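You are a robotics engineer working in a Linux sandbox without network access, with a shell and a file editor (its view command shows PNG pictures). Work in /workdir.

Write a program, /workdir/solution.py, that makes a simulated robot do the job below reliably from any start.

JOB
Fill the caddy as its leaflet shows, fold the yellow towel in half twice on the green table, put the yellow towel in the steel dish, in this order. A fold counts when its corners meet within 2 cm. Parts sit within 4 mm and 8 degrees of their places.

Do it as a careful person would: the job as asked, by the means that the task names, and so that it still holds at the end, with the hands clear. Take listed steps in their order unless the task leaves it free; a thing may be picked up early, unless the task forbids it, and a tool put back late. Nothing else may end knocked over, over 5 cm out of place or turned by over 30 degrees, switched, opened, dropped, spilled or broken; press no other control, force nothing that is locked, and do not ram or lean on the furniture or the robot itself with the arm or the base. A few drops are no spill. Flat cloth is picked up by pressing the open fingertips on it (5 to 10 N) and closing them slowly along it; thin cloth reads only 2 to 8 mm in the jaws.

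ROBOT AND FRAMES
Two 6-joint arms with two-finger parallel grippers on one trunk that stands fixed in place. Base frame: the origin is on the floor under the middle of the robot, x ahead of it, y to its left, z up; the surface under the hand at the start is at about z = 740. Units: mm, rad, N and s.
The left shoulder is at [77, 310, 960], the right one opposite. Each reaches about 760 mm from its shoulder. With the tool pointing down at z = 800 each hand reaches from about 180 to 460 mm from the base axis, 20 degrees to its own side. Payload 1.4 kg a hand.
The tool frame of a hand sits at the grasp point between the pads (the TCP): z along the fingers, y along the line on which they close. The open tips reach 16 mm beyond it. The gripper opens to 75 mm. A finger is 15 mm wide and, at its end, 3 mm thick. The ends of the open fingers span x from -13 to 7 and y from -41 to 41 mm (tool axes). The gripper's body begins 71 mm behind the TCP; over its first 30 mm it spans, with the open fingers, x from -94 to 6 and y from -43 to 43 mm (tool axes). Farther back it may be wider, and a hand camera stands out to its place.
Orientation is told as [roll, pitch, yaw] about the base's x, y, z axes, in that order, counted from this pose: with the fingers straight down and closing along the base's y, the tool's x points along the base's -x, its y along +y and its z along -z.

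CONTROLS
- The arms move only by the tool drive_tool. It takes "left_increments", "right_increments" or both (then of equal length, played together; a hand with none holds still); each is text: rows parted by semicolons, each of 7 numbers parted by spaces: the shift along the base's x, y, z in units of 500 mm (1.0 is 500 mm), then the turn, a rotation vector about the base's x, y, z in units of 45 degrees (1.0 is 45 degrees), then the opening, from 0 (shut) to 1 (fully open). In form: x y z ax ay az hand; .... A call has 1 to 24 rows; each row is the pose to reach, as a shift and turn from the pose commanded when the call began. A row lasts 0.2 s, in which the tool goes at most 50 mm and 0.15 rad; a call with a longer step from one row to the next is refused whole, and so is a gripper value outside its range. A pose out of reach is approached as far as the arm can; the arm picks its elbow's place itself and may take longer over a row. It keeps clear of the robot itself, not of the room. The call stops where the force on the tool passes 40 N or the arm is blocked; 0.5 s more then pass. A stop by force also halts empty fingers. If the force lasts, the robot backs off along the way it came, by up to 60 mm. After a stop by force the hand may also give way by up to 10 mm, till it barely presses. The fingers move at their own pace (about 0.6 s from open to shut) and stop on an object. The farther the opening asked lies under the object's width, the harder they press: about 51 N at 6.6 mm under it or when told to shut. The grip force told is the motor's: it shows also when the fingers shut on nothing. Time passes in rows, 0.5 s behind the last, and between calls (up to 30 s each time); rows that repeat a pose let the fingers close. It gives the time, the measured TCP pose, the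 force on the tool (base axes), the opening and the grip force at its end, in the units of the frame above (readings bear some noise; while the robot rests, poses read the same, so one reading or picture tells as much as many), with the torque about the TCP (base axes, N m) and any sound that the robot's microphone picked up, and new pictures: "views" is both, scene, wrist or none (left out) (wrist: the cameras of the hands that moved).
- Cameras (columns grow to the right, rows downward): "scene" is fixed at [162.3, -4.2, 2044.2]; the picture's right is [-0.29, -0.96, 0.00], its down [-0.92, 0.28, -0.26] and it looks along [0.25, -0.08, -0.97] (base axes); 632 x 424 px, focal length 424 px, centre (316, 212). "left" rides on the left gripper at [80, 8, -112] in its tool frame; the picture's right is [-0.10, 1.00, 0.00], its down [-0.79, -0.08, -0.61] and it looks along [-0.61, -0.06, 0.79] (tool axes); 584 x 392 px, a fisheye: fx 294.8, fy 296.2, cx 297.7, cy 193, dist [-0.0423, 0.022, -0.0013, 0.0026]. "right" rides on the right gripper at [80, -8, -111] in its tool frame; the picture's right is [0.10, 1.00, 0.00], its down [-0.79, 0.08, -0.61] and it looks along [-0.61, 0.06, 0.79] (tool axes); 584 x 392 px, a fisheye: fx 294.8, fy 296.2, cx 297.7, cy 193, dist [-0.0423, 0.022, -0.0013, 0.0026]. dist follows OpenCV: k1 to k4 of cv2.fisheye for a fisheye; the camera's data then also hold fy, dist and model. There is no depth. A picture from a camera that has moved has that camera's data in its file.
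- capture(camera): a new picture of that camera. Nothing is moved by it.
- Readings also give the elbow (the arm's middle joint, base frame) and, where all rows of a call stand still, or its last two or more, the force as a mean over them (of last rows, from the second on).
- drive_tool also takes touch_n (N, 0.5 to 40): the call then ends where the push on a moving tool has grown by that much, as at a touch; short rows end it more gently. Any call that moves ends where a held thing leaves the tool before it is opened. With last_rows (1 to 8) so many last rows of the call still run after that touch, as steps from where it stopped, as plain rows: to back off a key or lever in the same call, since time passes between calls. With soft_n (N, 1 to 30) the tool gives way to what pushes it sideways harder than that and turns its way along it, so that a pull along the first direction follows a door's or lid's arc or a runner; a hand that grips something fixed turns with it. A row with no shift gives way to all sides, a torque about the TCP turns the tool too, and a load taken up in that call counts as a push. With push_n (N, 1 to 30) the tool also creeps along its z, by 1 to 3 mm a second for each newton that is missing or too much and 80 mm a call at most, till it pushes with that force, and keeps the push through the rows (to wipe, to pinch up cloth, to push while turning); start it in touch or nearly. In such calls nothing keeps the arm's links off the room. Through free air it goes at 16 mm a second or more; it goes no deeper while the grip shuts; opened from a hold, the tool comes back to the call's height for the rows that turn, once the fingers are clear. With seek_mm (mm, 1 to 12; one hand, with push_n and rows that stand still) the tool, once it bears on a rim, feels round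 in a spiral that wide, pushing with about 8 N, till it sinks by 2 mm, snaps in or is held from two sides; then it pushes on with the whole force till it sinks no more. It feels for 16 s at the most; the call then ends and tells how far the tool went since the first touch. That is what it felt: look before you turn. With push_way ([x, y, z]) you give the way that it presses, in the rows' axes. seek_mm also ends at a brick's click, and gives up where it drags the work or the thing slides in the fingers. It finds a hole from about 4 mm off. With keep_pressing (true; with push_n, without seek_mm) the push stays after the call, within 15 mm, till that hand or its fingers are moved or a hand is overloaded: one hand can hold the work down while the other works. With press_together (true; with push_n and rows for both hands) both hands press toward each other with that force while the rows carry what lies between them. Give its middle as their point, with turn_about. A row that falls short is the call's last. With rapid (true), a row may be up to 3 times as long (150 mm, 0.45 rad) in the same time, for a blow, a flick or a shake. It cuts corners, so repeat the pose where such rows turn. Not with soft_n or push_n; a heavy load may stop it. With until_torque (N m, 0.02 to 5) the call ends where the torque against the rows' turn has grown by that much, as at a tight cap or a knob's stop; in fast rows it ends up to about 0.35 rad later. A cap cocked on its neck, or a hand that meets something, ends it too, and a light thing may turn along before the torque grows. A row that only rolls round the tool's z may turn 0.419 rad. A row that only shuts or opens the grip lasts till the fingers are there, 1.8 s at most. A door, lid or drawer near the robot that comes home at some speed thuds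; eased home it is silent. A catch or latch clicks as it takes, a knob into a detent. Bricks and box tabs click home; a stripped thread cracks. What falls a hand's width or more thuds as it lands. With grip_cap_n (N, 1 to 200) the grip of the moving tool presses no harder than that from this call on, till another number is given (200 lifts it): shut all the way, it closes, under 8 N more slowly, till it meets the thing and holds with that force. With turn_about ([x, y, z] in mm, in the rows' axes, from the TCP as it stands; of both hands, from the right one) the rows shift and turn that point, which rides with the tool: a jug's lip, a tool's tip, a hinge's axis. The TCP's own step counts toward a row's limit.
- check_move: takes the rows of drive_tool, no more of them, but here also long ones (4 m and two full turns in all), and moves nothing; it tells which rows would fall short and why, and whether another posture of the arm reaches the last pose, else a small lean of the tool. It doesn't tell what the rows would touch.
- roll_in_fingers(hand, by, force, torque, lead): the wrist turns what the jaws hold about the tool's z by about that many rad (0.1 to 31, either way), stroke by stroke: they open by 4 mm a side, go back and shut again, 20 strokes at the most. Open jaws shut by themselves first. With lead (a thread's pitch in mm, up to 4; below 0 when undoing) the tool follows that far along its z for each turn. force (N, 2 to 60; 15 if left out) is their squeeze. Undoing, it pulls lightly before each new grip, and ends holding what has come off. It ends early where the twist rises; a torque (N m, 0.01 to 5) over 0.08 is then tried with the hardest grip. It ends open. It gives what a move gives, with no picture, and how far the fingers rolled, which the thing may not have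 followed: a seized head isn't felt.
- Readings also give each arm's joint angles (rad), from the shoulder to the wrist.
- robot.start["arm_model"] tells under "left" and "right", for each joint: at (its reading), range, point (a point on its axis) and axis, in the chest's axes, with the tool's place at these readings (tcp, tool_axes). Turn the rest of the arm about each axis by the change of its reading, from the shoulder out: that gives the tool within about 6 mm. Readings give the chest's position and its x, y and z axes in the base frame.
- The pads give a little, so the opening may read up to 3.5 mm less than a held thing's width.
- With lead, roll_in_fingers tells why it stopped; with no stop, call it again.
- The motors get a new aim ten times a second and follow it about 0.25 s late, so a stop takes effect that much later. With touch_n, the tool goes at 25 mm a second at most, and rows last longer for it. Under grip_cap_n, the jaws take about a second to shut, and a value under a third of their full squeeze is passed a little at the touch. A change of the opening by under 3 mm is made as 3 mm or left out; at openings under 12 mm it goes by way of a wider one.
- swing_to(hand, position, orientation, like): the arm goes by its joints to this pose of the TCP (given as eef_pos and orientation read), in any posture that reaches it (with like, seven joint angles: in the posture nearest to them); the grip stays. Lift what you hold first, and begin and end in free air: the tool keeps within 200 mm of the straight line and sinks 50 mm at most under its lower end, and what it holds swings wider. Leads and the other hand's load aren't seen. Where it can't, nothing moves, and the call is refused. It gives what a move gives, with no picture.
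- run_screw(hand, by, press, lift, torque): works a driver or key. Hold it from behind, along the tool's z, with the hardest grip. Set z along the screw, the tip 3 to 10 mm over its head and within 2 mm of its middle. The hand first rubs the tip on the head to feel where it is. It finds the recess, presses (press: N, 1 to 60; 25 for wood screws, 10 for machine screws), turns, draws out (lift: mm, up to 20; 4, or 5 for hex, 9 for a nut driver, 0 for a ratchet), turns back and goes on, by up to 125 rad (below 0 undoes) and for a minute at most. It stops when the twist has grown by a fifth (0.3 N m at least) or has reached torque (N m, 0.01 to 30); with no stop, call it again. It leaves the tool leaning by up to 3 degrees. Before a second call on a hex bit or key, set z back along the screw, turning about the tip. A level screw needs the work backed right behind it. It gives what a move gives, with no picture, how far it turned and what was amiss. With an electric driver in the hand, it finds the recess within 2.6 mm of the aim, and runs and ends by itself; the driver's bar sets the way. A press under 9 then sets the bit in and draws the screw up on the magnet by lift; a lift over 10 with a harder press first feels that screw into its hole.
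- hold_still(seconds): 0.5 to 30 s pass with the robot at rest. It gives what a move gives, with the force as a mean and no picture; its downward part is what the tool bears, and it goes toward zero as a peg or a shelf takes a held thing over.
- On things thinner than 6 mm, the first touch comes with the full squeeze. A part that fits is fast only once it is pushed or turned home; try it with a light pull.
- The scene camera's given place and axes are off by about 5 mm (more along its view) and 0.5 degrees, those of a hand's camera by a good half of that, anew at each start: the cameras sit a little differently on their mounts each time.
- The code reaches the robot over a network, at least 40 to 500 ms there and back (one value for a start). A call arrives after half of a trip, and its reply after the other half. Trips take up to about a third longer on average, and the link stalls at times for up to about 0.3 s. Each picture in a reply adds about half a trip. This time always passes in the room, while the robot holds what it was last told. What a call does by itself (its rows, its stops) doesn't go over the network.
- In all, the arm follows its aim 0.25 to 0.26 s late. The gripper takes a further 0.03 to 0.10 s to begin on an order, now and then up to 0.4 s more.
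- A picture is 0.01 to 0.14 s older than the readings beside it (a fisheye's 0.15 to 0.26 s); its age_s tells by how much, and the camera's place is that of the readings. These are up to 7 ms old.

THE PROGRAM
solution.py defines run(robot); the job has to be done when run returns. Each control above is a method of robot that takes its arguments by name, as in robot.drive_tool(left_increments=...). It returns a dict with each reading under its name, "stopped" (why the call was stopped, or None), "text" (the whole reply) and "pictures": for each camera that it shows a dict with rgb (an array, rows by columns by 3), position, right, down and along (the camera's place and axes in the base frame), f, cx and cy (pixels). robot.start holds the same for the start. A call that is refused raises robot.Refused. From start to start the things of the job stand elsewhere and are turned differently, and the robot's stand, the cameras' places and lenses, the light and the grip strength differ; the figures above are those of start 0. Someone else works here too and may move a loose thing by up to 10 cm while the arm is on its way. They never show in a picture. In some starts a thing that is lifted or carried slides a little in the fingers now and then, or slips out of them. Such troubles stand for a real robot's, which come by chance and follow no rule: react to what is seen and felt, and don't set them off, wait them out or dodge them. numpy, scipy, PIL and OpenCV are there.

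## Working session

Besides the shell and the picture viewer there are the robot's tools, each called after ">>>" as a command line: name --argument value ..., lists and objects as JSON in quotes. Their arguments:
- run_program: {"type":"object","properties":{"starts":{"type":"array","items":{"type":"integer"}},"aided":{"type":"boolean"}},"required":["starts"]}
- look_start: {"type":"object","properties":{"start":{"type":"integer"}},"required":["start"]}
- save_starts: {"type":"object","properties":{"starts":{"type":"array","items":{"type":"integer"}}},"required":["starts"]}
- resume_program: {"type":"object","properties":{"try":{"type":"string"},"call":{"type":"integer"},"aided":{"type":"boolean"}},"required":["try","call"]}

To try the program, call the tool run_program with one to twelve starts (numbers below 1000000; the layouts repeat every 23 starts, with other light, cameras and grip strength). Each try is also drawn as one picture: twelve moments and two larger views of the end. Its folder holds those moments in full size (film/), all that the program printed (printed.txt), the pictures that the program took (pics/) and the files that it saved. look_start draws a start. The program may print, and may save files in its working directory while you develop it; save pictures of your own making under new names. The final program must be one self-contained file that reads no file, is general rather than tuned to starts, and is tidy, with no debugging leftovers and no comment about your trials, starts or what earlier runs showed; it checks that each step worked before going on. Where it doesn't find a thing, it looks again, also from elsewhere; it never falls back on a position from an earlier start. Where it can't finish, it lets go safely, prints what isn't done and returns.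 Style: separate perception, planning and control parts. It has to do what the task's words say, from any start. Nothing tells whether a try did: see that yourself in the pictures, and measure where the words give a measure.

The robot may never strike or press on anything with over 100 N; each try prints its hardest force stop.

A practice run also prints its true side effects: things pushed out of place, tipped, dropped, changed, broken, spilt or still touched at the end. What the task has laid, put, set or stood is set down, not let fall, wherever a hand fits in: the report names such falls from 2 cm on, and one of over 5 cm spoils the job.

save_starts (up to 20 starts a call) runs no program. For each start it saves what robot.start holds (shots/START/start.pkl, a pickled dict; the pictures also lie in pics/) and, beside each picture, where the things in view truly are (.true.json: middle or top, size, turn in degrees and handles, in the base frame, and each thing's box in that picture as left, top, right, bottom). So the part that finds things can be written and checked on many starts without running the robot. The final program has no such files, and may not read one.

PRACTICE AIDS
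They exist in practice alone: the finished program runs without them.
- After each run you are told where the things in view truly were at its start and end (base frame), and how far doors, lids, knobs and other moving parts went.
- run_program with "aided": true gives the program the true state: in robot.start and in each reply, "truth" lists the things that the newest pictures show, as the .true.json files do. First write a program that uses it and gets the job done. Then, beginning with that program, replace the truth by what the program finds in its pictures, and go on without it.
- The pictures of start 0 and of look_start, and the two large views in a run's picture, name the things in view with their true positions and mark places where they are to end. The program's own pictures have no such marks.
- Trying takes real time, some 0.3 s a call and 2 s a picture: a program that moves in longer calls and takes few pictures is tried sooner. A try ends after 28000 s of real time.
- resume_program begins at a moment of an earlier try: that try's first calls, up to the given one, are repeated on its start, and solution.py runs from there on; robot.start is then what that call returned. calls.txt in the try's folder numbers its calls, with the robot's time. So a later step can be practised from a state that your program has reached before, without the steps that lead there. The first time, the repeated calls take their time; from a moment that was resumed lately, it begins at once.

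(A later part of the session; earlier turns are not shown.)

```bash
cd /workdir; cat src/e_cloth.py
```

```text
from e_transfer import *  # build: drop

# ======================================================================================
# Planning: pinching, dragging and folding cloth
# ======================================================================================
SIGHT_DISTANCE = 90.0
OUTWARD = {"left": 1.0, "right": -1.0}
INWARD_HEM = {"left": "ahead", "right": "behind"}
# Dragged by a corner, the bulk of the cloth follows this far behind, with the short hem at this angle to it.
TRAIL, TRAIL_ANGLE = 200.0, 0.6


def tilt_of(pose):
    """The angle between the pose's z axis and the vertical."""
    return math.acos(min(1.0, abs(pose.R[2, 2])))


def polyline(points, spacing):
    """Points along the straight lines through these, at most `spacing` apart, without the first one."""
    return np.vstack([np.linspace(start, end, 2 + int(np.linalg.norm(end - start) / spacing))[1:]
                      for start, end in zip(points[:-1], points[1:])])


def trail(path, bulk):
    """Where the bulk of the cloth is while a corner goes along the path."""
    places = []
    for point in path:
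        bulk = point + (bulk - point) * min(1.0, TRAIL / (np.linalg.norm(bulk - point) + 1e-6))
        places.append(bulk)
    return np.array(places)


def first_found(choices):
    return next((choice for choice in choices if choice is not None), None)


class Grasp:
    """A way to pinch so many layers: the fingers' opening and push, and how far the outer tip stands beyond the edge.

    If it does, it stands on the table and turns the edge up; else both tips gather a ridge.
    """

    def __init__(self, layers, opening, out, force, inset=None):
        self.layers, self.opening, self.out, self.force = layers, opening, out, force
        inner = LAYER * layers * 0.55
        self.height, self.cant = (inner / 2, math.asin(inner / opening)) if out > 0.0 else (1.0 + LAYER * (layers - 1), 0.0)
        self.inset = inset or 8.0 + 8.0 * layers
        self.least = 2.6 * layers - 1.4
        self.most = 2.6 * layers + 2.4


# By layers, in the order in which they are tried.
BY_EDGE = {1: [Grasp(1, 40.0, 10.0, 7.0), Grasp(1, 48.0, 10.0, 8.0), Grasp(1, 52.0, 12.0, 10.0)],
           2: [Grasp(2, 48.0, 10.0, 11.0), Grasp(2, 52.0, 10.0, 12.0), Grasp(2, 58.0, 12.0, 13.0)],
           4: [Grasp(4, 70.0, 9.0, 14.0), Grasp(4, 75.0, 9.0, 17.0)]}
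UPPER_EDGE = [Grasp(1, 36.0, 6.0, 3.0), Grasp(1, 38.0, 7.0, 4.5), Grasp(1, 42.0, 8.0, 6.0)]
FROM_TOP = [Grasp(1, 40.0, -8.0, 6.0), Grasp(1, 48.0, -8.0, 7.0), Grasp(1, 56.0, -8.0, 8.0)]


class Pinch:
    """Two fingertips that close across a corner's hem "ahead" or "behind", by the first of these grasps.

    The hand looks along that hem (sense 1) or back (sense -1), turned by `toe` and with its tips tilted by `tilt`.
    """

    def __init__(self, side, corner, hem, grasps, sense=1.0, tilt=0.0, toe=0.0, rim=CLOTH_Z):
        self.side, self.corner, self.hem, self.grasps, self.grasp = side, corner, hem, grasps, grasps[0]
        self.sense, self.tilt, self.toe, self.rim, self.opening = sense, tilt, toe, rim, grasps[0].opening
        along, beside = (corner.ahead, corner.behind) if hem == "ahead" else (corner.behind, corner.ahead)
        inward, depth = unit(beside - (beside @ along) * along), self.opening - self.grasp.out
        self.yaw, self.across = bearing(sense * along) + toe, rot_z(toe) @ inward
        self.cant = self.grasp.cant * np.sign(np.cross(heading(self.yaw), inward)[2])
        slant = np.clip((beside @ along) / max(beside @ inward, 0.1), 0.0, 0.5)
        self.inset = self.grasp.inset + depth * slant + self.opening / 2 * abs(math.sin(toe))
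        self.point = at_height(corner.point + self.inset * along + (depth - self.opening / 2) * inward,
                               TABLE_Z + self.grasp.height + LAYER * corner.under)

    def anew(self, corner, grasps, more_tilt=0.0):
        return Pinch(self.side, corner, self.hem, grasps, self.sense, self.tilt + more_tilt, self.toe, self.rim)


class Fold:
    """A fold of so many layers, `span` wide and `length` long, made by bringing one side over in both hands.

    The hands face each other along that side, tilted and toed out to make room and to spare their wrists.
    Places are told as (ahead, height) from the line on which the corners meet, with the left hand to its left.
    The crease lies ahead of that line (sense 1) or behind it (-1); `stub` of the cloth falls beyond the fingers.
    """

    def __init__(self, layers, span, length, sense, stub, tilts, toes, over):
        self.layers, self.span, self.length, self.sense, self.stub, self.over = layers, span, length, sense, stub, over
        self.tilts, self.rims = dict(zip(SIDES, tilts)), {"left": CLOTH_Z + LAYER * (layers - 1), "right": CLOTH_Z}
        self.toes = {side: OUTWARD[side] * toe for side, toe in zip(SIDES, toes)}

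    def pinch(self, side, corner):
        grasps = BY_EDGE[self.layers] + FROM_TOP[:2] * (self.layers == 1)
        return Pinch(side, corner, INWARD_HEM[side], grasps, 1.0, self.tilts[side], self.toes[side], self.rims[side])


FIRST_FOLD = Fold(1, TOWEL_WIDTH, TOWEL_LENGTH, 1.0, 23.0, (0.15, 0.3), (0.0, 0.3), ((177.0, 119.0), (115.0, 92.0)))
SECOND_FOLD = Fold(2, TOWEL_LENGTH / 2 + 7.0, TOWEL_WIDTH, -1.0, 18.0, (0.45, 0.55), (0.35, 0.0),
                   ((-235.0, 55.0), (-185.0, 90.0), (-125.0, 90.0)))
# The hem's way while the towel hangs free and is laid on the table, in part or all of it.
HANG, DRAPE = (-30.0, 400.0), ((15.0, 365.0), (112.0, 273.0), (243.0, 135.0))
LAYING = (*DRAPE, (TOWEL_LENGTH - 25.0, 40.0), (TOWEL_LENGTH + 5.0, 8.0))


class Drag:
    """A corner's way over the table, as the poses of the hand that has pinched it.

    With `partner`, the hand keeps its hold, and the hem's other corner is expected there.
    """

    def __init__(self, pinch, way, cost=0.0, partner=None):
        self.pinch, self.way, self.cost, self.partner = pinch, way, cost, partner
        self.point = pinch.point


class Haul:
    """The heap's way over the table, as the first and last pose of the hand that has its middle."""

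    def __init__(self, side, first, last):
        self.side, self.first, self.last, self.point = side, first, last, first.p


class ClothPlanner:
    """Chooses where the towel is spread and folded, and the hands' poses on it."""

    def __init__(self, space):
        self.space, self.scene = space, space.scene

    def caddy_berth(self):
        """The least y of the caddy's middle that leaves room for the towel."""
        return min(270.0, self.scene.calibration.table.p[1] + TABLE_HALF[1] - CADDY_HALF[0] - 30.0)

    def front(self):
        """The place before the robot, between the caddy and the dish, at which the towel is spread."""
        calibration, dish = self.scene.calibration, self.scene.things["dish"].pose
        dish_edge = dish.p[1] + np.abs(dish.R[1, :2]) @ DISH_HALF[:2]
        y = max(min(-50.0, calibration.caddy.p[1] - CADDY_HALF[0] - 200.0), dish_edge + 220.0)
        return np.array([max(350.0, calibration.table.p[0] - TABLE_HALF[0] + 110.0), y, CLOTH_Z])

    def room(self, points, *but):
        """The distance of each point on the table from its edges and from the things on it."""
        gaps = [thing.distance(points + 5.0 * UP) for name, thing in self.scene.things.items()
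                if name not in ("towel", *but) and name not in self.scene.seated]
        return np.min([*gaps, self.scene.calibration.inside_table(points)], axis=0)

    def room_for(self, cloth):
        return self.room(polyline([corner.point for corner in cloth.corners() * 2][:5], 40.0)).min()

    def hand_at(self, side, point, yaw, tilt=0.0, rise=0.0, lean=False, most=0.85, cant=0.0):
        """The hand with its fingertips at the point, tilted as much more as it takes to reach there and `rise` higher.

        Without `lean` it tilts about the line on which the fingers close, so that both tips stay level.
        None if `most` is not enough.
        """
        azimuth = self.space.kinematics[side].azimuth(point)
        for more in np.arange(0.0, most + 0.01, 0.05):
            axes = (rot(-more * heading(azimuth + math.pi / 2)) @ hand_axes(yaw, tilt) if lean
                    else hand_axes(yaw, tilt + more * np.sign(math.cos(yaw - azimuth)), cant))
            pose = tip_pose(point, axes)
            if self.space.reaches(side, pose, 0.12) and self.space.reaches(side, pose.shifted(rise * UP), 0.08):
                return pose
        return None

    def free(self, side, pose, opening, *ignore):
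        return pose is not None and self.space.clearance(side, pose, opening, ignore=("towel", "arm", *ignore)) > 6.0

    def pinch_hand(self, pinch):
        """The hand's pose for the pinch, or None."""
        pose = self.hand_at(pinch.side, pinch.point, pinch.yaw, pinch.tilt, 45.0, most=max(0.7 - pinch.tilt, 0.0), cant=pinch.cant)
        return pose if self.free(pinch.side, pose, pinch.opening) else None

    def beside(self, pinch):
        """The pinch, tilted as much more as it takes to keep clear of the other hand, and the hand's pose for it."""
        for more in np.arange(0.0, 0.26, 0.05):
            tilted = pinch.anew(pinch.corner, pinch.grasps, more)
            pose = self.pinch_hand(tilted)
            if pose and self.space.clearance(pinch.side, pose, pinch.opening, ignore=("towel",)) > 5.0:
                return tilted, pose
        return pinch, None

    def sighting(self, side, pose, opening):
        """A pose a little way back from this one, from which the hand's camera shows what the fingers will touch; or None."""
        sign = np.sign(wrap(self.space.kinematics[side].azimuth(pose.p) - bearing(-pose.R[:, 0])))
        for turn, far in itertools.product((0.0, 0.15, 0.3, -0.15), (SIGHT_DISTANCE, 0.75 * SIGHT_DISTANCE)):
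            axes = rot_z(sign * turn) @ pose.R
            back = Pose(pose.p - far * axes[:, 2], axes)
            back = self.space.lifted(side, back, back.p[2])
            if back and np.linalg.norm(back.p - pose.p) < 1.3 * far and self.space.clearance(side, back, opening, ignore=("towel",)) > 3.0:
                return back
        return None

    def apart(self, hands, opening):
        return self.space.gap(*(self.space.balls(side, pose, opening) for side, pose in hands.items())) > 18.0

    # ---- Spreading ----

    def drag_way(self, pinch, path, turns, down):
        """The hand's poses that take the pinched corner along the path, turned by these angles, and maybe down; or None."""
        way, grasp = [], pinch.point + 10.0 * pinch.across - pinch.corner.point
        heights = np.where(self.scene.things["dish"].distance(path + 5.0 * UP) < 70.0, 60.0, 38.0)
        for point, turn, height in zip(path, turns, heights):
            last = down and len(way) == len(path) - 1
            point = at_height(point + rot_z(turn) @ grasp, CLOTH_Z + (0.0 if last else height))
            level = self.hand_at(pinch.side, point, pinch.yaw + turn, rise=45.0, most=0.7) if last else None
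            way.append(level or self.hand_at(pinch.side, point, pinch.yaw + turn, rise=45.0, lean=True, most=0.7))
            if not self.free(pinch.side, way[-1], pinch.opening):
                return None
        return way

    def drag_by(self, pinch, path, inwards, down=True):
        """The drag by this pinch along the path, with the cloth about toward `inwards` from the corner; or None."""
        turns = np.unwrap([0.0] + [bearing(inward) - bearing(pinch.corner.inward) for inward in inwards])[1:]
        shares = np.arange(1, len(path) + 1) / len(path)
        first = self.pinch_hand(pinch)
        for slack in (0.0, 0.3, -0.3, 0.6, -0.6, 0.9, -0.9) if first is not None else ():
            way = self.drag_way(pinch, path, turns * np.minimum(3.0 * shares, 1.0) + slack * shares, down)
            if way is not None:
                return Drag(pinch, way, abs(slack) + 2.0 * tilt_of(first) + tilt_of(way[-1]) + 3.0 * abs(way[-1].R[2, 1]))
        return None

    def drag(self, sides, corner, hem, path, inwards):
        """The best drag of the corner along the path, or None. A pinch across `hem` leaves the cloth flatter."""
        grasps = BY_EDGE[1][:1] * (corner.flaw < FLAT_FLAW) + FROM_TOP
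        drags = [self.drag_by(Pinch(side, corner, across, grasps, sense), path, inwards)
                 for side, across, sense in itertools.product(sides, ("ahead", "behind"), (1.0, -1.0))]
        return min(filter(None, drags), key=lambda drag: drag.cost + 0.7 * (drag.pinch.hem != hem), default=None)

    def stretch(self, towel, corner, turns):
        """The best drag that draws the corner out of the heap, so that its short hem straightens; or None.

        The pull is turned by one of these angles from the way straight out, away from the side on which that hem lies.
        """
        hem, sign = ("ahead", -1.0) if towel.straight_run(corner, -1.0) > TOWEL_WIDTH + 20.0 else ("behind", 1.0)
        away = unit(corner.point - towel.middle)
        anchor = corner.point - 160.0 * (rot_z(0.7 * sign) @ away)
        choices = []
        for turn, length in itertools.product(turns, (150.0, 175.0, 200.0, 220.0, 240.0)):
            end = corner.point + length * (rot_z(sign * turn) @ away)
            span, back = np.linalg.norm(end - anchor), unit(anchor - end)
            room = self.room(np.linspace(end, end + min(span, TOWEL_WIDTH) * back, 12)).min()
            reach = min(np.linalg.norm((end - kinematics.base)[:2]) for kinematics in self.space.kinematics.values())
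            merit = min(span, 365.0) + 1.5 * min(room, 45.0) - 25.0 * abs(turn - 1.25) - 0.4 * max(reach - 580.0, 0.0)
            if room > 5.0 and reach < 670.0 and span > 325.0:
                choices.append((merit - 0.02 * length, end, rot_z(-sign * math.pi / 4) @ back))
        for side, (_, end, inward) in itertools.product(SIDES[::-1], sorted(choices, key=lambda choice: -choice[0])[:10]):
            path = polyline([corner.point, end], 60.0)
            drag = self.drag([side], corner, hem, path, [inward] * len(path))
            if drag is not None:
                return drag
        return None

    def haul(self, towel):
        """The haul that brings the heap before the robot; or None."""
        goal = self.front() + (20.0, -20.0, 0.0)
        for side in SIDES[::-1] if np.linalg.norm(goal - towel.middle) > 40.0 else ():
            yaw = self.space.kinematics[side].azimuth(towel.middle)
            first = self.hand_at(side, towel.middle + 4.0 * UP, yaw, rise=70.0)
            last = first and self.hand_at(side, goal + 4.0 * UP, yaw, tilt_of(first), 70.0)
            if self.free(side, first, FULL_OPENING) and self.free(side, last, FULL_OPENING):
                return Haul(side, first, last)
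        return None

    def align(self, towel, hem):
        """The drag that should leave the hem before the robot, slanting so that its trailing corner can be tugged; or None."""
        front, gaps, choices = self.front(), Heap(towel).gaps, []
        vias = Grid((280.0, front[1] - 360.0), (640.0, front[1] + 280.0), 70.0).points(CLOTH_Z).reshape(-1, 3)
        for end, ahead, out, via in itertools.product(hem.flat, (60.0, 120.0), (130.0, 190.0), [None, *vias[self.room(vias) > 50.0]]):
            corner, goal = getattr(hem, end), front + (ahead, OUTWARD[end] * out, 0.0)
            path = polyline([corner.point, goal] if via is None else [corner.point, via, goal], 50.0)
            bulk = trail(path, towel.middle)
            spans = np.linalg.norm(bulk - path, axis=1)
            back = rot_z(-OUTWARD[end] * TRAIL_ANGLE) @ unit(bulk[-1] - goal)
            askew, partner = wrap(bearing(OUTWARD[end] * back) + 1.35 + 0.55 * OUTWARD[end]), goal + TOWEL_WIDTH * back
            cost = 100.0 * abs(askew) + 1.5 * max(150.0 - spans.min(), 0.0) + TRAIL - spans[-1] + 1.5 * len(path)
            cost += max(120.0 - self.room(bulk[1:]).min(initial=120.0), 0.0) + 0.7 * max(front[0] - partner[0], 0.0)
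            cost += 0.2 * max(path[:, 0].max() - 520.0, 0.0) + 3.0 * max(40.0 - self.room(path).min(), 0.0)
            cost += 0.15 * np.sum(np.maximum(30.0 - towel.grid.lookup(gaps, path[1:4], 30.0), 0.0))
            if np.linalg.norm(bulk[-1] - towel.middle) > 25.0 and spans.min() > 70.0:
                choices.append((cost, corner, INWARD_HEM[end], path, bulk - path))
        return first_found(self.drag(SIDES, *choice[1:]) for choice in sorted(choices, key=lambda choice: choice[0])[:15])

    def tugs(self, towel, hem, side):
        """Pulls on the hem's corner at this side, as (cost, path, the bulk's path, the other corner thereafter).

        A corner that trails over the table comes to lie flat, so a bunched one has to be drawn along some way.
        """
        corner, mate, sign = getattr(hem, side), getattr(hem, other(side)), OUTWARD[side]
        out, flat = unit(corner.point - mate.point), other(side) in hem.flat and mate.flaw < 1.0
        beside = sign * wrap(bearing(towel.middle - corner.point) - bearing(-out))
        pulls = list(itertools.product(np.arange(0.0, 1.66, 0.15), np.arange(80.0, 381.0, 30.0)))
        for turn, length in [(0.0, max(TOWEL_WIDTH - hem.span, 5.0))] * flat + pulls:
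            path = polyline([corner.point, corner.point + length * (rot_z(-sign * turn) @ out)], 50.0)
            bulk = trail(path, towel.middle)
            angle = beside + (TRAIL_ANGLE - beside) * min(length / 250.0, 1.0)
            back = -out if length < 70.0 else rot_z(-sign * angle) @ unit(bulk[-1] - path[-1])
            point = path[-1] + (TOWEL_WIDTH - 12.0) * back
            travel, askew = np.linalg.norm(point - mate.point), wrap(bearing(sign * back) + 1.25)
            cost = 0.1 * length + 40.0 * abs(askew) + 40.0 * corner.flaw
            cost += 0.0 if flat else max(160.0 - travel, 0.0) + 50.0 * abs(turn - 0.85)
            cost += 0.5 * max(90.0 - self.room(bulk).min(), 0.0) + 0.3 * max(40.0 - self.room(path).min(), 0.0)
            cost += max(90.0 - self.room(point[None])[0], 0.0) + max(300.0 - point[0], 0.0)
            cost += 0.4 * max(np.linalg.norm((point - self.space.kinematics[other(side)].base)[:2]) - 480.0, 0.0)
            if abs(askew) < 0.8 and self.room(path, "dish").min() > 30.0 and (flat or travel > 90.0 and turn > 0.5):
                square = [-back, rot_z(sign * math.pi / 2) @ back][::int(-sign)]
                yield cost, path, bulk - path, Corner(point, *square, 0.0)

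    def tug(self, towel, hem):
        """The drag by which one hand, holding on, brings the hem's other corner flat to the other hand; or None."""
        sides = [side for side in hem.flat if self.pinch_hand(FIRST_FOLD.pinch(side, getattr(hem, side)))]
        choices = sorted(((*tug, side) for side in sides for tug in self.tugs(towel, hem, side)), key=lambda tug: tug[0])
        for cost, path, inwards, partner, side in choices[:25]:
            second = self.pinch_hand(FIRST_FOLD.pinch(other(side), partner)) if cost < 200.0 else None
            drag = second and self.drag_by(FIRST_FOLD.pinch(side, getattr(hem, side)), path, inwards, False)
            if drag and self.apart({side: drag.way[-1], other(side): second}, 48.0):
                return Drag(drag.pinch, drag.way, cost, partner.point)
        return None

    def spreading_moves(self, towel, left_at):
        """Moves that bring a short hem nearer to being held at both ends, the most promising first; or None for each."""
        hems, tips = towel.hems(left_at), towel.tips()
        for plan, hem in itertools.product((self.tug, self.align), hems):
            yield plan(towel, hem)
        for corner in tips[:1]:
            yield self.stretch(towel, corner, np.arange(0.95, 1.6, 0.1))
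        yield self.haul(towel)
        for corner in tips[:4]:
            yield self.stretch(towel, corner, np.arange(-0.25, 2.1, 0.15))

    # ---- Folding ----

    def hem_hands(self, pinches, line, span, ahead, height, lean=True):
        """The hands that hold a side of this span stretched, `ahead` of a line on the table and `height` above it; or None."""
        hands = {}
        for side, pinch in pinches.items():
            point = line.to_world((ahead, OUTWARD[side] * (span / 2 - pinch.inset - 1.5), height))
            yaw = bearing(-OUTWARD[side] * line.R[:, 1]) + pinch.toe
            hands[side] = self.hand_at(side, point, yaw, pinch.tilt, 0.0 if lean else 45.0, lean, 1.1)
            if not self.free(side, hands[side], 0.0 if lean else pinch.opening):
                return None
        return hands if self.apart(hands, 10.0) else None

    def side_tug(self, folded):
        """The drag by which one hand takes the once folded towel's left side and brings its other end to the other hand."""
        def pinch(side, pull):
            return SECOND_FOLD.pinch(side, folded.corner(OUTWARD[side], 1).placed(Pose(pull * folded.frame.R[:, 0], np.eye(3))))

        def both(pull):
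            hands = {side: self.pinch_hand(pinch(side, pull)) for side in SIDES}
            return None not in hands.values() and self.apart(hands, BY_EDGE[2][0].opening)

        for margin, pull in itertools.product((12.0, 0.0), sorted(np.arange(-100.0, 101.0, 10.0), key=abs)):
            side = "left" if pull >= 0.0 else "right"
            if all(map(both, {pull - margin, pull, pull + margin})) and self.pinch_hand(pinch(side, 0.0)):
                return Drag(pinch(side, 0.0), [self.pinch_hand(pinch(side, pull))], abs(pull), pinch(other(side), pull))
        return None

    def swing(self, pinches, line):
        """The lines along which the held side draws the towel to where it can be turned over onto its other side; or None."""
        fold, choices = SECOND_FOLD, []
        reach = fold.length - fold.stub
        for goal in Grid(line.p[:2] - (200.0, 160.0), line.p[:2] + (0.0, 80.0), 20.0).points(CLOTH_Z).reshape(-1, 3):
            tail, lines = line.to_world((reach, 0.0, 0.0)), []
            for point in np.linspace(line.p, goal, 5)[1:]:
                lines.append(Pose(point, rot_z(bearing(tail - point))))
                tail = lines[-1].to_world((reach, 0.0, 0.0))
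            turn, pull = abs(line.twist_to(lines[-1])[5]), np.linalg.norm(tail - line.to_world((reach, 0.0, 0.0)))
            cloth = Rectangle(lines[-1].shifted((reach - fold.length / 2) * lines[-1].R[:, 0]), np.array([fold.length, fold.span]))
            if np.linalg.norm(goal - line.to_world((reach, 0.0, 0.0))) >= reach - 1.0 and pull >= 0.45 * fold.span * turn:
                far = np.linalg.norm((cloth.corner(1, 1).point - self.space.kinematics["left"].base)[:2])
                choices.append((max(far, 560.0) + 40.0 * turn + 0.1 * pull + max(25.0 - self.room_for(cloth), 0.0) * 5.0, lines))
        for _, lines in sorted(choices, key=lambda choice: choice[0]):
            end = lines[-1].shifted(reach * lines[-1].R[:, 0])
            stops = [(end, *stop) for stop in (*fold.over, (-fold.stub, 20.0), (20.0, 20.0))] + [(step, 0.0, 22.0) for step in lines]
            if all(self.hem_hands(pinches, step, fold.span, *stop) for step, *stop in stops):
                return lines
        return None

    def site(self, pinches, length, place, stops, suits=bool):
        """The line near `place` (x, y, yaw) from which the held cloth is to lie ahead over this length; or None.

        The hands have to reach the stops there, and the cloth as it will lie has to suit what follows.
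        """
        steps = itertools.product((0.0, 20.0, -20.0, -40.0), np.arange(-120.0, 121.0, 20.0), (0.0, 0.1, -0.1, 0.2, -0.2))
        choices = []
        for step in steps:
            x, y, yaw = np.add(place, step)
            line = Pose((x, y, CLOTH_Z), rot_z(yaw))
            cloth = Rectangle(line.shifted(length / 2 * line.R[:, 0]), np.array([length, TOWEL_WIDTH]))
            room = self.room_for(cloth)
            if room > 15.0:
                choices.append((np.linalg.norm(np.multiply(step, (1.5, 1.0, 250.0))) - 2.0 * min(room, 50.0), line, cloth))
        for _, line, cloth in sorted(choices, key=lambda choice: choice[0]):
            if all(self.hem_hands(pinches, line, TOWEL_WIDTH, *stop) for stop in stops) and suits(cloth):
                return line
        return None

    def fold_site(self, pinches):
        """The line on the table at which the first fold's corners are to meet; or None."""
        def suits(folded):
            tug = self.side_tug(folded)
            return tug is not None and tug.cost < 35.0

        stops = [HANG, *DRAPE, *FIRST_FOLD.over, (0.0, 2.0, False), (55.0, 2.0, False)]
        return self.site(pinches, TOWEL_LENGTH / 2 + 7.0, (420.0, -150.0, 0.7), stops, suits)

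    def flat_site(self, pinches):
        """The line from which the towel can be laid out flat; or None."""
        return self.site(pinches, TOWEL_LENGTH, (330.0, -70.0, 0.0), (HANG, *LAYING))

    # ---- Stowing ----

    def hem_side_pinch(self, folded):
        """The right hand's pinch on the twice folded towel, in the middle of the side that has the hems; or None."""
        corner = folded.corner(-1, -1)
        pinch = Pinch("right", corner.placed(Pose((folded.size[0] / 2 - 40.0) * corner.ahead, np.eye(3))), "ahead", BY_EDGE[4])
        return pinch if self.pinch_hand(pinch) else None

    def into_dish(self, length, depth):
        """The right hand's poses that set the hanging towel's end on the dish's floor and lay it down from there; or None."""
        dish, hang = self.scene.things["dish"].pose, length - depth
        floor = Pose(at_height(dish.p, DISH_FLOOR), rot_z(wrap(2 * bearing(dish.R[:, 0])) / 2))
        stations = [(0.0, hang + 65.0), (0.0, hang + 10.0)]
        stations += [(-hang * ahead, 3.0 * LAYER + hang * height) for ahead, height in ((0.3, 0.8), (0.65, 0.5), (0.97, 0.15), (1.04, 0.0))]
        for shift, tilt in itertools.product((12.0, 24.0), np.arange(0.0, 0.61, 0.05)):
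            way = [tip_pose(floor.to_world((length / 2 + shift + x, 0.0, z)), hand_axes(bearing(-floor.R[:, 1]), tilt))
                   for x, z in stations]
            way[:-2] = [self.hand_at("right", pose.to_world(TIP_REACH * UP), bearing(-floor.R[:, 1]), tilt, lean=True) for pose in way[:-2]]
            if all(self.free("right", pose, 60.0, "dish") and self.space.reaches("right", pose, 0.1) for pose in way):
                return way
        return None
```

```bash
cd /workdir; cat src/dev.py src/x0.py src/x1.py src/x2.py; cat solution.py
```

```text
"""Development-only helpers (recording)."""
import pickle, cv2, numpy as np, time
class Recorder:
    def __init__(self, robot):
        self._r = robot; self.Refused = robot.Refused; self.start = robot.start; self.n = 0
        self.f = open('log.pkl', 'wb'); self._save('start', {}, robot.start); self.last = robot.start; self.truth = {}
        self._truth(robot.start); REC[0] = self
    def _truth(self, r):
        t = r.get('truth')
        if t:
            for th in (t['things'] if isinstance(t, dict) else t):
                self.truth[th['name']] = dict(th, call=self.n)
    def _save(self, name, kw, r):
        r = dict(r); r['pictures'] = {c: dict(p, rgb=cv2.imencode('.png', p['rgb'])[1]) for c, p in r.get('pictures', {}).items()}
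        pickle.dump((self.n, name, kw, r), self.f); self.f.flush()
    def __getattr__(self, name):
        fn = getattr(self._r, name)
        def call(**kw):
            self.n += 1
            r = fn(**kw); self._save(name, kw, r); self._truth(r); self.last = r
            return r
        return call
def load(path, decode=True):
    out = []
    with open(path, 'rb') as f:
        while True:
            try: n, name, kw, r = pickle.load(f)
            except (EOFError, pickle.UnpicklingError): break
            if decode:
                for p in r['pictures'].values(): p['rgb'] = cv2.imdecode(p['rgb'], 1)
            out.append((n, name, kw, r))
    return out
REC=[None]
def note(*a):
    np.set_printoptions(precision=1,suppress=True,linewidth=170)
    with open('dbg.txt','a') as f: print(REC[0].n if REC[0] else '',*[round(float(x),2) if isinstance(x,(float,np.floating)) else x for x in a],file=f)
"""dev-only: aided experiment helpers"""
from g_moves import *
import dev, pickle, time
np.set_printoptions(precision=1,suppress=True,linewidth=170)
def log(*a):
    with open('dbg.txt','a') as f: print(*a,file=f)
class X(Operator):
    def __init__(s,robot):
        s.robot=dev.Recorder(robot); super().__init__(s.robot); s.cal=s.calibration; s.T=s.robot.truth; s.K=s.rig.kinematics
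    def save(s,tag):
        r=s.robot; s.robot=s.rig.robot=None; pickle.dump((s,r.n),open(f'state_{tag}.pkl','wb')); s.robot=s.rig.robot=r; log('saved',tag,'call',r.n)
    @staticmethod
    def resume(robot,path):
        s,n=pickle.load(open(path,'rb')); s.robot=s.rig.robot=dev.Recorder(robot); s.robot.truth.update({**s.T,**s.robot.truth}); s.T=s.robot.truth; s.robot.n=n; return s
    def tow(s,tag=''):
        t=s.T['yellow towel']; c=np.array(t['own_corners']); log(s.robot.n,tag,'corners',c.astype(int).tolist(),'open',t['lies_open'],'top',t['top_z'],'' if t['call']==s.robot.n else 'OLD'); return c
    def reach(s,side,p,yaw=None,tilt=0.0,rise=0,lean=True):
        """tips at p; tilt radial (lean ok) or about closing axis"""
        az=s.K[side].azimuth(p); yaw=az if yaw is None else yaw
        for t in np.arange(tilt,1.3,0.05):
            R=rot(-t*heading(az+math.pi/2))@hand_axes(yaw) if lean else hand_axes(yaw,t*np.sign(math.cos(yaw-az)))
            P=tip_pose(p,R)
            if s.space.reaches(side,P) and s.space.reaches(side,P.shifted((0,0,rise))): return P
    def go(s,side,goal,opening=None,**o):
        try: super().go(side,goal,opening,**o)
        except Trouble as e:
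            log('TROUBLE',e,s.robot.n,goal.p,[l[:200] for l in s.rig.reply['text'].split('\n') if 'reach' in l or 'stopped' in l])
            if 'free way' in str(e): s.rig.move(side,*s.space.sweep(side,s.rig.hand(side),goal),opening=opening)
    def both(s,ways,**o):
        ok=s.rig.follow(ways,**o)
        if not ok: log('SHORT',s.robot.n,[l[:200] for l in s.rig.reply['text'].split('\n') if 'reach' in l or 'stopped' in l])
        return ok
    def calibrate(s,sides=SIDES):
        cad=s.T['wooden caddy']; c=np.array(cad['centre']); s.cal.set_caddy([c[0],c[1],math.radians(cad['yaw'])])
        s.cal.set_table([*s.T['green table']['top'][:2],0]); s.tab=np.array(s.T['green table']['top'])
        s.space.obstacles['leaflet']=Block.box(Pose(s.tab+[250,300,133],np.eye(3)),(110,260,133))
        s.space.obstacles['dish']=Block.box(Pose(s.tab+[-165,-385,15],np.eye(3)),(108,143,15))
        s.space.obstacles['caddy']=Block.box(Pose(at_height(c,785),rot_z(math.radians(cad['yaw']))),(110,56,48))
        for side in SIDES: s.look(side)
        for side in sides:
            s.park(other(side)); eyes=[]
            for h in (300,220): eyes.append(s.view(side,at_height(c,764),(h,),avoid=eyes).camera.pose.p)
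        s.park('left')
    def top(s,M,tag,C=()):
        c=np.array(s.T['yellow towel']['own_corners'])
        im=np.nan_to_num(M.rgb).clip(0,255).astype(np.uint8)[::-1,::-1,::-1].copy(); px=lambda q:(int(M.grid.shape[1]-1-M.grid.cells(q)[1]),int(M.grid.shape[0]-1-M.grid.cells(q)[0]))
        for i,q in enumerate(c): cv2.putText(im,str(i),(px(q)[0]-4,px(q)[1]+4),0,.4,(0,0,255),1)
        for q in C[:5]: cv2.putText(im,'%.1f'%q.flaw,(px(q.point-30*q.inward)[0]-10,px(q.point-30*q.inward)[1]+4),0,.4,(255,255,255),1)
        o=px(M.middle); o=np.clip(o,150,M.grid.shape[0]-150); cv2.imwrite(f'top_{s.robot.n:03d}_{tag}.png',im[o[1]-150:o[1]+150,o[0]-150:o[0]+150]); pickle.dump((M.grid,M.rgb,M.quality,M.bare,c),open(f'map_{s.robot.n:03d}.pkl','wb'))
    def survey(s,tag,side='right',size=150,heights=(300,360,420),cell=2.0):
        mid=at_height(s.T['yellow towel']['centre'],743); M=TowelMap(mid,225*cell,cell); pts=mid+np.array([(a,b,0) for a in (-size,0,size) for b in (-size,0,size)])
        for k in range(4):
            M.add(s.view(side,pts,heights,avoid=M.eyes)); pts=M.doubtful(0.12)
            if len(pts)<3: break
            pts=pts[::3]; pts=pts+(pts-M.middle)/np.linalg.norm(pts-M.middle,axis=1)[:,None]*25
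        c=s.tow(tag); C=M.corners(); log(' views',k+1,'area',M.area,'found',[(q.point[:2].round().tolist(),round(q.flaw,1),round(float(np.linalg.norm(c-q.point,axis=1).min()))) for q in C[:5]])
        s.top(M,tag,C); return M,c
    def near(s,M,c):
        q=min(M.corners(),key=lambda q:np.linalg.norm(q.point-c))
        if np.linalg.norm(q.point-c)>30: log('corner not found',c); d=unit(at_height(M.middle-c,0)); return Corner(at_height(c,743),rot_z(-.785)@d,rot_z(.785)@d,9,0)
        return q
    def pinch(s,poses,opening=40,force=6,rows=6,lift=25,shot=False):
        rig=s.rig
        for k,P in poses.items(): s.go(k,P.shifted((0,0,45)),opening)
        s.both({k:[P.shifted((0,0,8))] for k,P in poses.items()},step=25); rig.settle({k:P.shifted((0,0,8)) for k,P in poses.items()},1.0,2)
        up={k:rig.arms[k].aim for k in poses}; f0={k:rig.arms[k].force for k in poses}
        rig.nudge({k:np.array([0,0,-8,0,0,0])+rig.arms[k].give(P,-force*UP,P.to_world((0,0,16))) for k,P in poses.items()},step=10,rest=2)
        for k,P in poses.items(): log(s.robot.n,k,'press dev',P.twist_to(rig.hand(k))[:3],'f',rig.arms[k].force-f0[k],'tilt',round(math.degrees(math.acos(min(1,-P.R[2,2])))))
        if shot:
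            for k in poses: rig.picture(k)
        if not rig.grip({k:0 for k in poses},rows): log('cut',rig.reply['stopped'][:70]); rig.grip({k:0 for k in poses},2)
        rig.drive({k:straight(rig.arms[k].aim,up[k].shifted((0,0,lift-8)),12,.1)+[up[k].shifted((0,0,lift-8))] for k in poses})
        for k in poses:
            log(s.robot.n,k,'width',rig.arms[k].width)
            if shot: rig.picture(k)
        return {k:rig.arms[k].width>1.0 for k in poses}
    def release(s,sides,opening=40,lift=60):
        s.rig.grip({k:opening for k in sides},3); s.rig.follow({k:[s.space.lifted(k,s.rig.hand(k),s.rig.hand(k).p[2]+lift)] for k in sides},step=25)
    def take(s,side,q,along,sign=1,across=None,side_in=16,**o):
        """ridge along edge `along` of corner q"""
        for op in (40,52,64):
            n=unit(np.cross(UP,along)); n=n*np.sign(n@q.inward); oth=q.ahead if abs(q.ahead@along)<.7 else q.behind
            pt=q.point+side_in*along+oth*(op/2+5)/max(oth@n,.6)
            P=s.reach(side,at_height(pt,741),bearing(sign*along),rise=45,lean=False)
            if s.pinch({side:P},op,**o)[side]: return P,op
        log('TAKE FAILED'); return P,op
    def options(s,side,q,end,inward_end):
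        out=[]
        for along in (q.ahead,q.behind):
            for sign in (1,-1):
                pt=at_height(q.point+28*q.inward,741); P=s.reach(side,pt,bearing(sign*along),rise=45,lean=False)
                if P is None or s.space.clearance(side,P,40,ignore=('arm',))<3: continue
                for off in (0,.3,-.3,.6,-.6,.9,-.9):
                    yaw=bearing(sign*along)+wrap(inward_end+off-bearing(q.inward)); Q=s.reach(side,at_height(end,742),yaw,rise=30)
                    if Q is not None: out.append((abs(off)+2*math.acos(min(1,-P.R[2,2]))+abs(Q.R[2,1])*2+.2*(sign<0),along,sign,Q))
        return min(out,key=lambda o:o[0])
    def carry(s,side,q,end,inward_end,up=15):
        cost,along,sign,Q=s.options(side,q,end,inward_end); log('carry cost',cost)
        s.take(side,q,along,sign)
        s.both({side:s.space.sweep(side,s.rig.hand(side),Q.shifted((0,0,up)))},step=25)
        s.rig.move(side,Q.shifted((0,0,5)),step=15); s.release([side])
"""dev-only: aided experiment helpers (2)"""
from h_caddy import *
import dev, pickle, time, os, types
np.set_printoptions(precision=1,suppress=True,linewidth=170)
def ticket(path='/workdir/w/ticket'):
    k=0
    while True:
        try: os.close(os.open(f'{path}_{k}',os.O_CREAT|os.O_EXCL)); return k
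        except FileExistsError: k+=1
def fresh(robot,run,call):
    """an Operator for a resumed try without a pickled state"""
    L=dev.load(f'/workdir/runs/{run}/log.pkl'); robot=dev.Recorder(robot); robot.n=call
    op=Operator(types.SimpleNamespace(start=L[0][3])); rig=op.rig; rig.robot=robot
    for n,name,kw,r in L[1:call+1]:
        if name!='drive_tool': continue
        rig.take(r)
        for s in SIDES:
            if f'{s}_increments' in kw:
                row=np.array(kw[f'{s}_increments'].split(';')[-1].split(),float); a=rig.arms[s]
                a.aim=a.read if (r['stopped'] or 'out of reach' in r['text']) else a.aim.nudged(np.r_[row[:3]*500,row[3:6]*math.pi/4]); a.opening=row[6]*75
    for l in L[:call+1]:
        for t in l[3].get('truth',[]) or []: robot.truth[t['name']]=dict(t,call=l[0])
    return op
def save(op,tag,*more):
    r=op.rig.robot; op.rig.robot=None; pickle.dump((op,r.n,r.truth,*more),open(f'state_{tag}.pkl','wb')); op.rig.robot=r; note('saved',tag)
def resume(robot,path):
    op,n,truth,*more=pickle.load(open(path,'rb')); r=op.rig.robot=dev.Recorder(robot); r.truth.update({**truth,**r.truth}); r.n=n; return (op,*more)
def tow(op,tag=''):
    r=op.rig.robot; t=r.truth['yellow towel']; c=np.array(t['own_corners'])
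    note(tag,'corners',c.astype(int).tolist(),'open',t['lies_open'],'top',t['top_z'],'' if t['call']==r.n else 'OLD',{k:v for k,v in t.items() if k not in('name','centre','corners','top_z','own_corners','lies_open','box','call')} or ''); return c
def reach(op,side,p,yaw=None,tilt=0.0,rise=0,lean=False):
    az=op.space.kinematics[side].azimuth(p); yaw=az if yaw is None else yaw
    for t in np.arange(tilt,1.3,0.05):
        R=rot(-t*heading(az+math.pi/2))@hand_axes(yaw) if lean else hand_axes(yaw,t*np.sign(math.cos(yaw-az)))
        P=tip_pose(p,R)
        if op.space.reaches(side,P) and op.space.reaches(side,P.shifted((0,0,rise))): return P
def pinch(op,poses,opening=40,force=6,rows=6,lift=25,shot=()):
    rig=op.rig
    for k,P in poses.items(): op.go(k,P.shifted((0,0,45)),opening,ignore=('towel',))
    rig.follow({k:[P.shifted((0,0,8))] for k,P in poses.items()},step=25); rig.settle({k:P.shifted((0,0,8)) for k,P in poses.items()},1.0,2)
    up={k:rig.arms[k].aim for k in poses}; f0={k:rig.arms[k].force for k in poses}
    rig.nudge({k:np.array([0,0,-8,0,0,0])+rig.arms[k].give(P,-force*UP,P.to_world((0,0,16))) for k,P in poses.items()},step=10,rest=2)
    for k,P in poses.items(): note(k,'press dev',P.twist_to(rig.hand(k))[:3],'f',rig.arms[k].force-f0[k],'tilt',round(math.degrees(math.acos(min(1,-P.R[2,2])))))
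    for k in shot: rig.picture(k)
    if not rig.grip({k:0 for k in poses},rows): note('cut',rig.reply['stopped'][:70]); rig.grip({k:0 for k in poses},2)
    rig.drive({k:straight(rig.arms[k].aim,up[k].shifted((0,0,lift-8)),12,.1)+[up[k].shifted((0,0,lift-8))] for k in poses})
    for k in poses: note(k,'width',rig.arms[k].width)
    for k in shot: rig.picture(k)
    return {k:rig.arms[k].width>1.0 for k in poses}
def release(op,sides,opening=40,lift=60):
    op.rig.grip({k:opening for k in sides},3); op.rig.follow({k:[op.space.lifted(k,op.rig.hand(k),op.rig.hand(k).p[2]+lift)] for k in sides},step=25)
"""dev-only: towel experiments"""
from i_towel import *
from x1 import ticket,save,resume,tow
import dev,pickle,os,traceback
def top(op,M,tag):
    c=np.array(op.rig.robot.truth['yellow towel']['own_corners']); n=op.rig.robot.n
    im=np.nan_to_num(M.rgb).clip(0,255).astype(np.uint8)[::-1,::-1,::-1].copy(); px=lambda q:(int(M.grid.shape[1]-1-M.grid.cells(q)[1]),int(M.grid.shape[0]-1-M.grid.cells(q)[0]))
    for i,q in enumerate(c): cv2.circle(im,px(q),1,(0,0,255),-1); cv2.putText(im,str(i),(px(q)[0]+(-12,4,4,-12)[i],px(q)[1]+(12,-3,12,-3)[i]),0,.35,(0,0,255),1)
    for q in M.corners()[:5] if tag!='rect' else (): cv2.putText(im,'%.1f'%q.flaw,(px(q.point-30*q.inward)[0]-10,px(q.point-30*q.inward)[1]+4),0,.4,(255,255,255),1)
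    o=px(M.middle) if M.area else (130,130); o=np.clip(o,130,M.grid.shape[0]-130); cv2.imwrite(f'top_{n:03d}_{tag}.png',im[o[1]-130:o[1]+130,o[0]-130:o[0]+130]); pickle.dump((M.grid,M.rgb,M.quality,M.bare,c),open(f'map_{n:03d}.pkl','wb'))
def stack(c,yaw=0.):
    """corner offsets in a frame of this yaw, lowest first"""
    c=np.array(c); i=lambda v:str(np.round(v).astype(int).tolist()).replace(' ',''); R=rot_z(-yaw)
    if distance.pdist(c[:,:2]).max()<120:
        k=np.argsort(c[:,2]); c=c[k]; return 'four '+''.join(map(str,k))+i(c[0])+' '+' '.join(i(R@(q-c[0])) for q in c[1:])+' max %.0f'%distance.pdist(c[:,:2]).max()
    out=[]
    for pair in sorted(((0,1),(2,3)),key=lambda p:-(R@c[p[0]])[1]):
        a,b=sorted(c[list(pair)],key=lambda q:q[2]); out.append(i(a)+i(R@(b-a)))
    return 'pairs '+' '.join(out)
class Dev(TowelWork):
    yaw=0.; film=False
    def corners(s): return s.rig.robot.truth['yellow towel']['own_corners']
    def st(s): return stack(s.corners(),s.yaw)
    def log(s,tag,shoot=True):
        if shoot:
            for k in SIDES: s.rig.picture(k)
        t=s.rig.robot.truth['yellow towel']
        note(tag,s.st(),'' if t['call']==s.rig.robot.n else 'OLD','tips',*[s.rig.hand(k).to_world(19*UP).round() for k in s.holds])
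    def log_map(s,M,tag,*more):
        top(s.operator,M,tag); note(tag,s.st() if tag=='rect' else np.array(s.corners()).astype(int)[:,:2].tolist(),*more)
    def lift(s,site): s.yaw=bearing(site.R[:,0]); super().lift(site)
    def watch(s,p):
        P=s.planner.hand_at('left',at_height(p,900),-math.pi/2+.3,lean=True)
        try: s.operator.go('left',Pose(P.p,hand_axes(-math.pi/2+.3,.75)),75.)
        except Exception as e: note('nowatch',e)
def first(T,rounds=8):
    op=T.operator
    for k in range(rounds):
        try:
            M=T.map_towel(T.scene.things['towel'].middle); T.log_map(M,'hems',[(h.left.point[:2],h.right.point[:2],round(h.flaw,1),h.flat) for h in M.hems(T.left_at)])
            line=T.spread(M) and T.fold_once()
            if line:
                F=T.measure(line.to_world((96,0,0)),T.yaw); print('f1',op.rig.robot.n,T.st()); save(op,'f1',F); return F
        except Trouble as e: print('TROUBLE',e,op.rig.robot.n); note('TROUBLE',e); T.let_go()
    raise Trouble('no fold')
def refold(T,F):
    T.take_top(F); line=T.fold_once(); F=T.measure(line.to_world((96,0,0)),T.yaw); print('f1',T.rig.robot.n,T.st()); save(T.operator,'f1r',F); return F
def second(T,F):
    T.film=True
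    T.yaw=bearing(F.frame.R[:,0])-math.pi/2; T.take_side(F); T.log('both'); line=T.fold_again()
    F=T.measure(line.to_world((-70,0,0)),T.yaw); print('f2',T.rig.robot.n,T.st()); save(T.operator,'f2',F); return F
def third(T,F,*how):
    T.yaw=bearing(F.frame.R[:,0]); T.stow(F,*how); T.yaw=-math.pi/2; F=T.measure(T.scene.things['dish'].pose.p,T.yaw,750.); print('dish',how,T.st())
def guard(T,f):
    try: f()
    except Trouble as e: print('TROUBLE',e,T.rig.robot.n,T.st()); note('TROUBLE',e)
def main(robot,*how):
    robot=dev.Recorder(robot); op=Operator(robot); op.survey(); work=CaddyWork(op); note('lost',op.scene.lost,'V',how)
    ok=work.fill(); print('filled',ok,robot.n)
    if not ok: return
    T=Dev(op); y=T.planner.caddy_berth()
    if y>op.calibration.caddy.p[1]: print('slid',work.slide_to(y))
    save(op,'caddy'); guard(T,lambda:third(T,second(T,first(T)),*how))
import sys; sys.path.insert(0,'/workdir/src')
from x2 import *
def run(robot):
    op,F,_=resume(robot,'/workdir/runs/022_start54/state_f1b.pkl'); T=Dev(op)
    guard(T,lambda:third(T,second(T,refold(T,F))))
```

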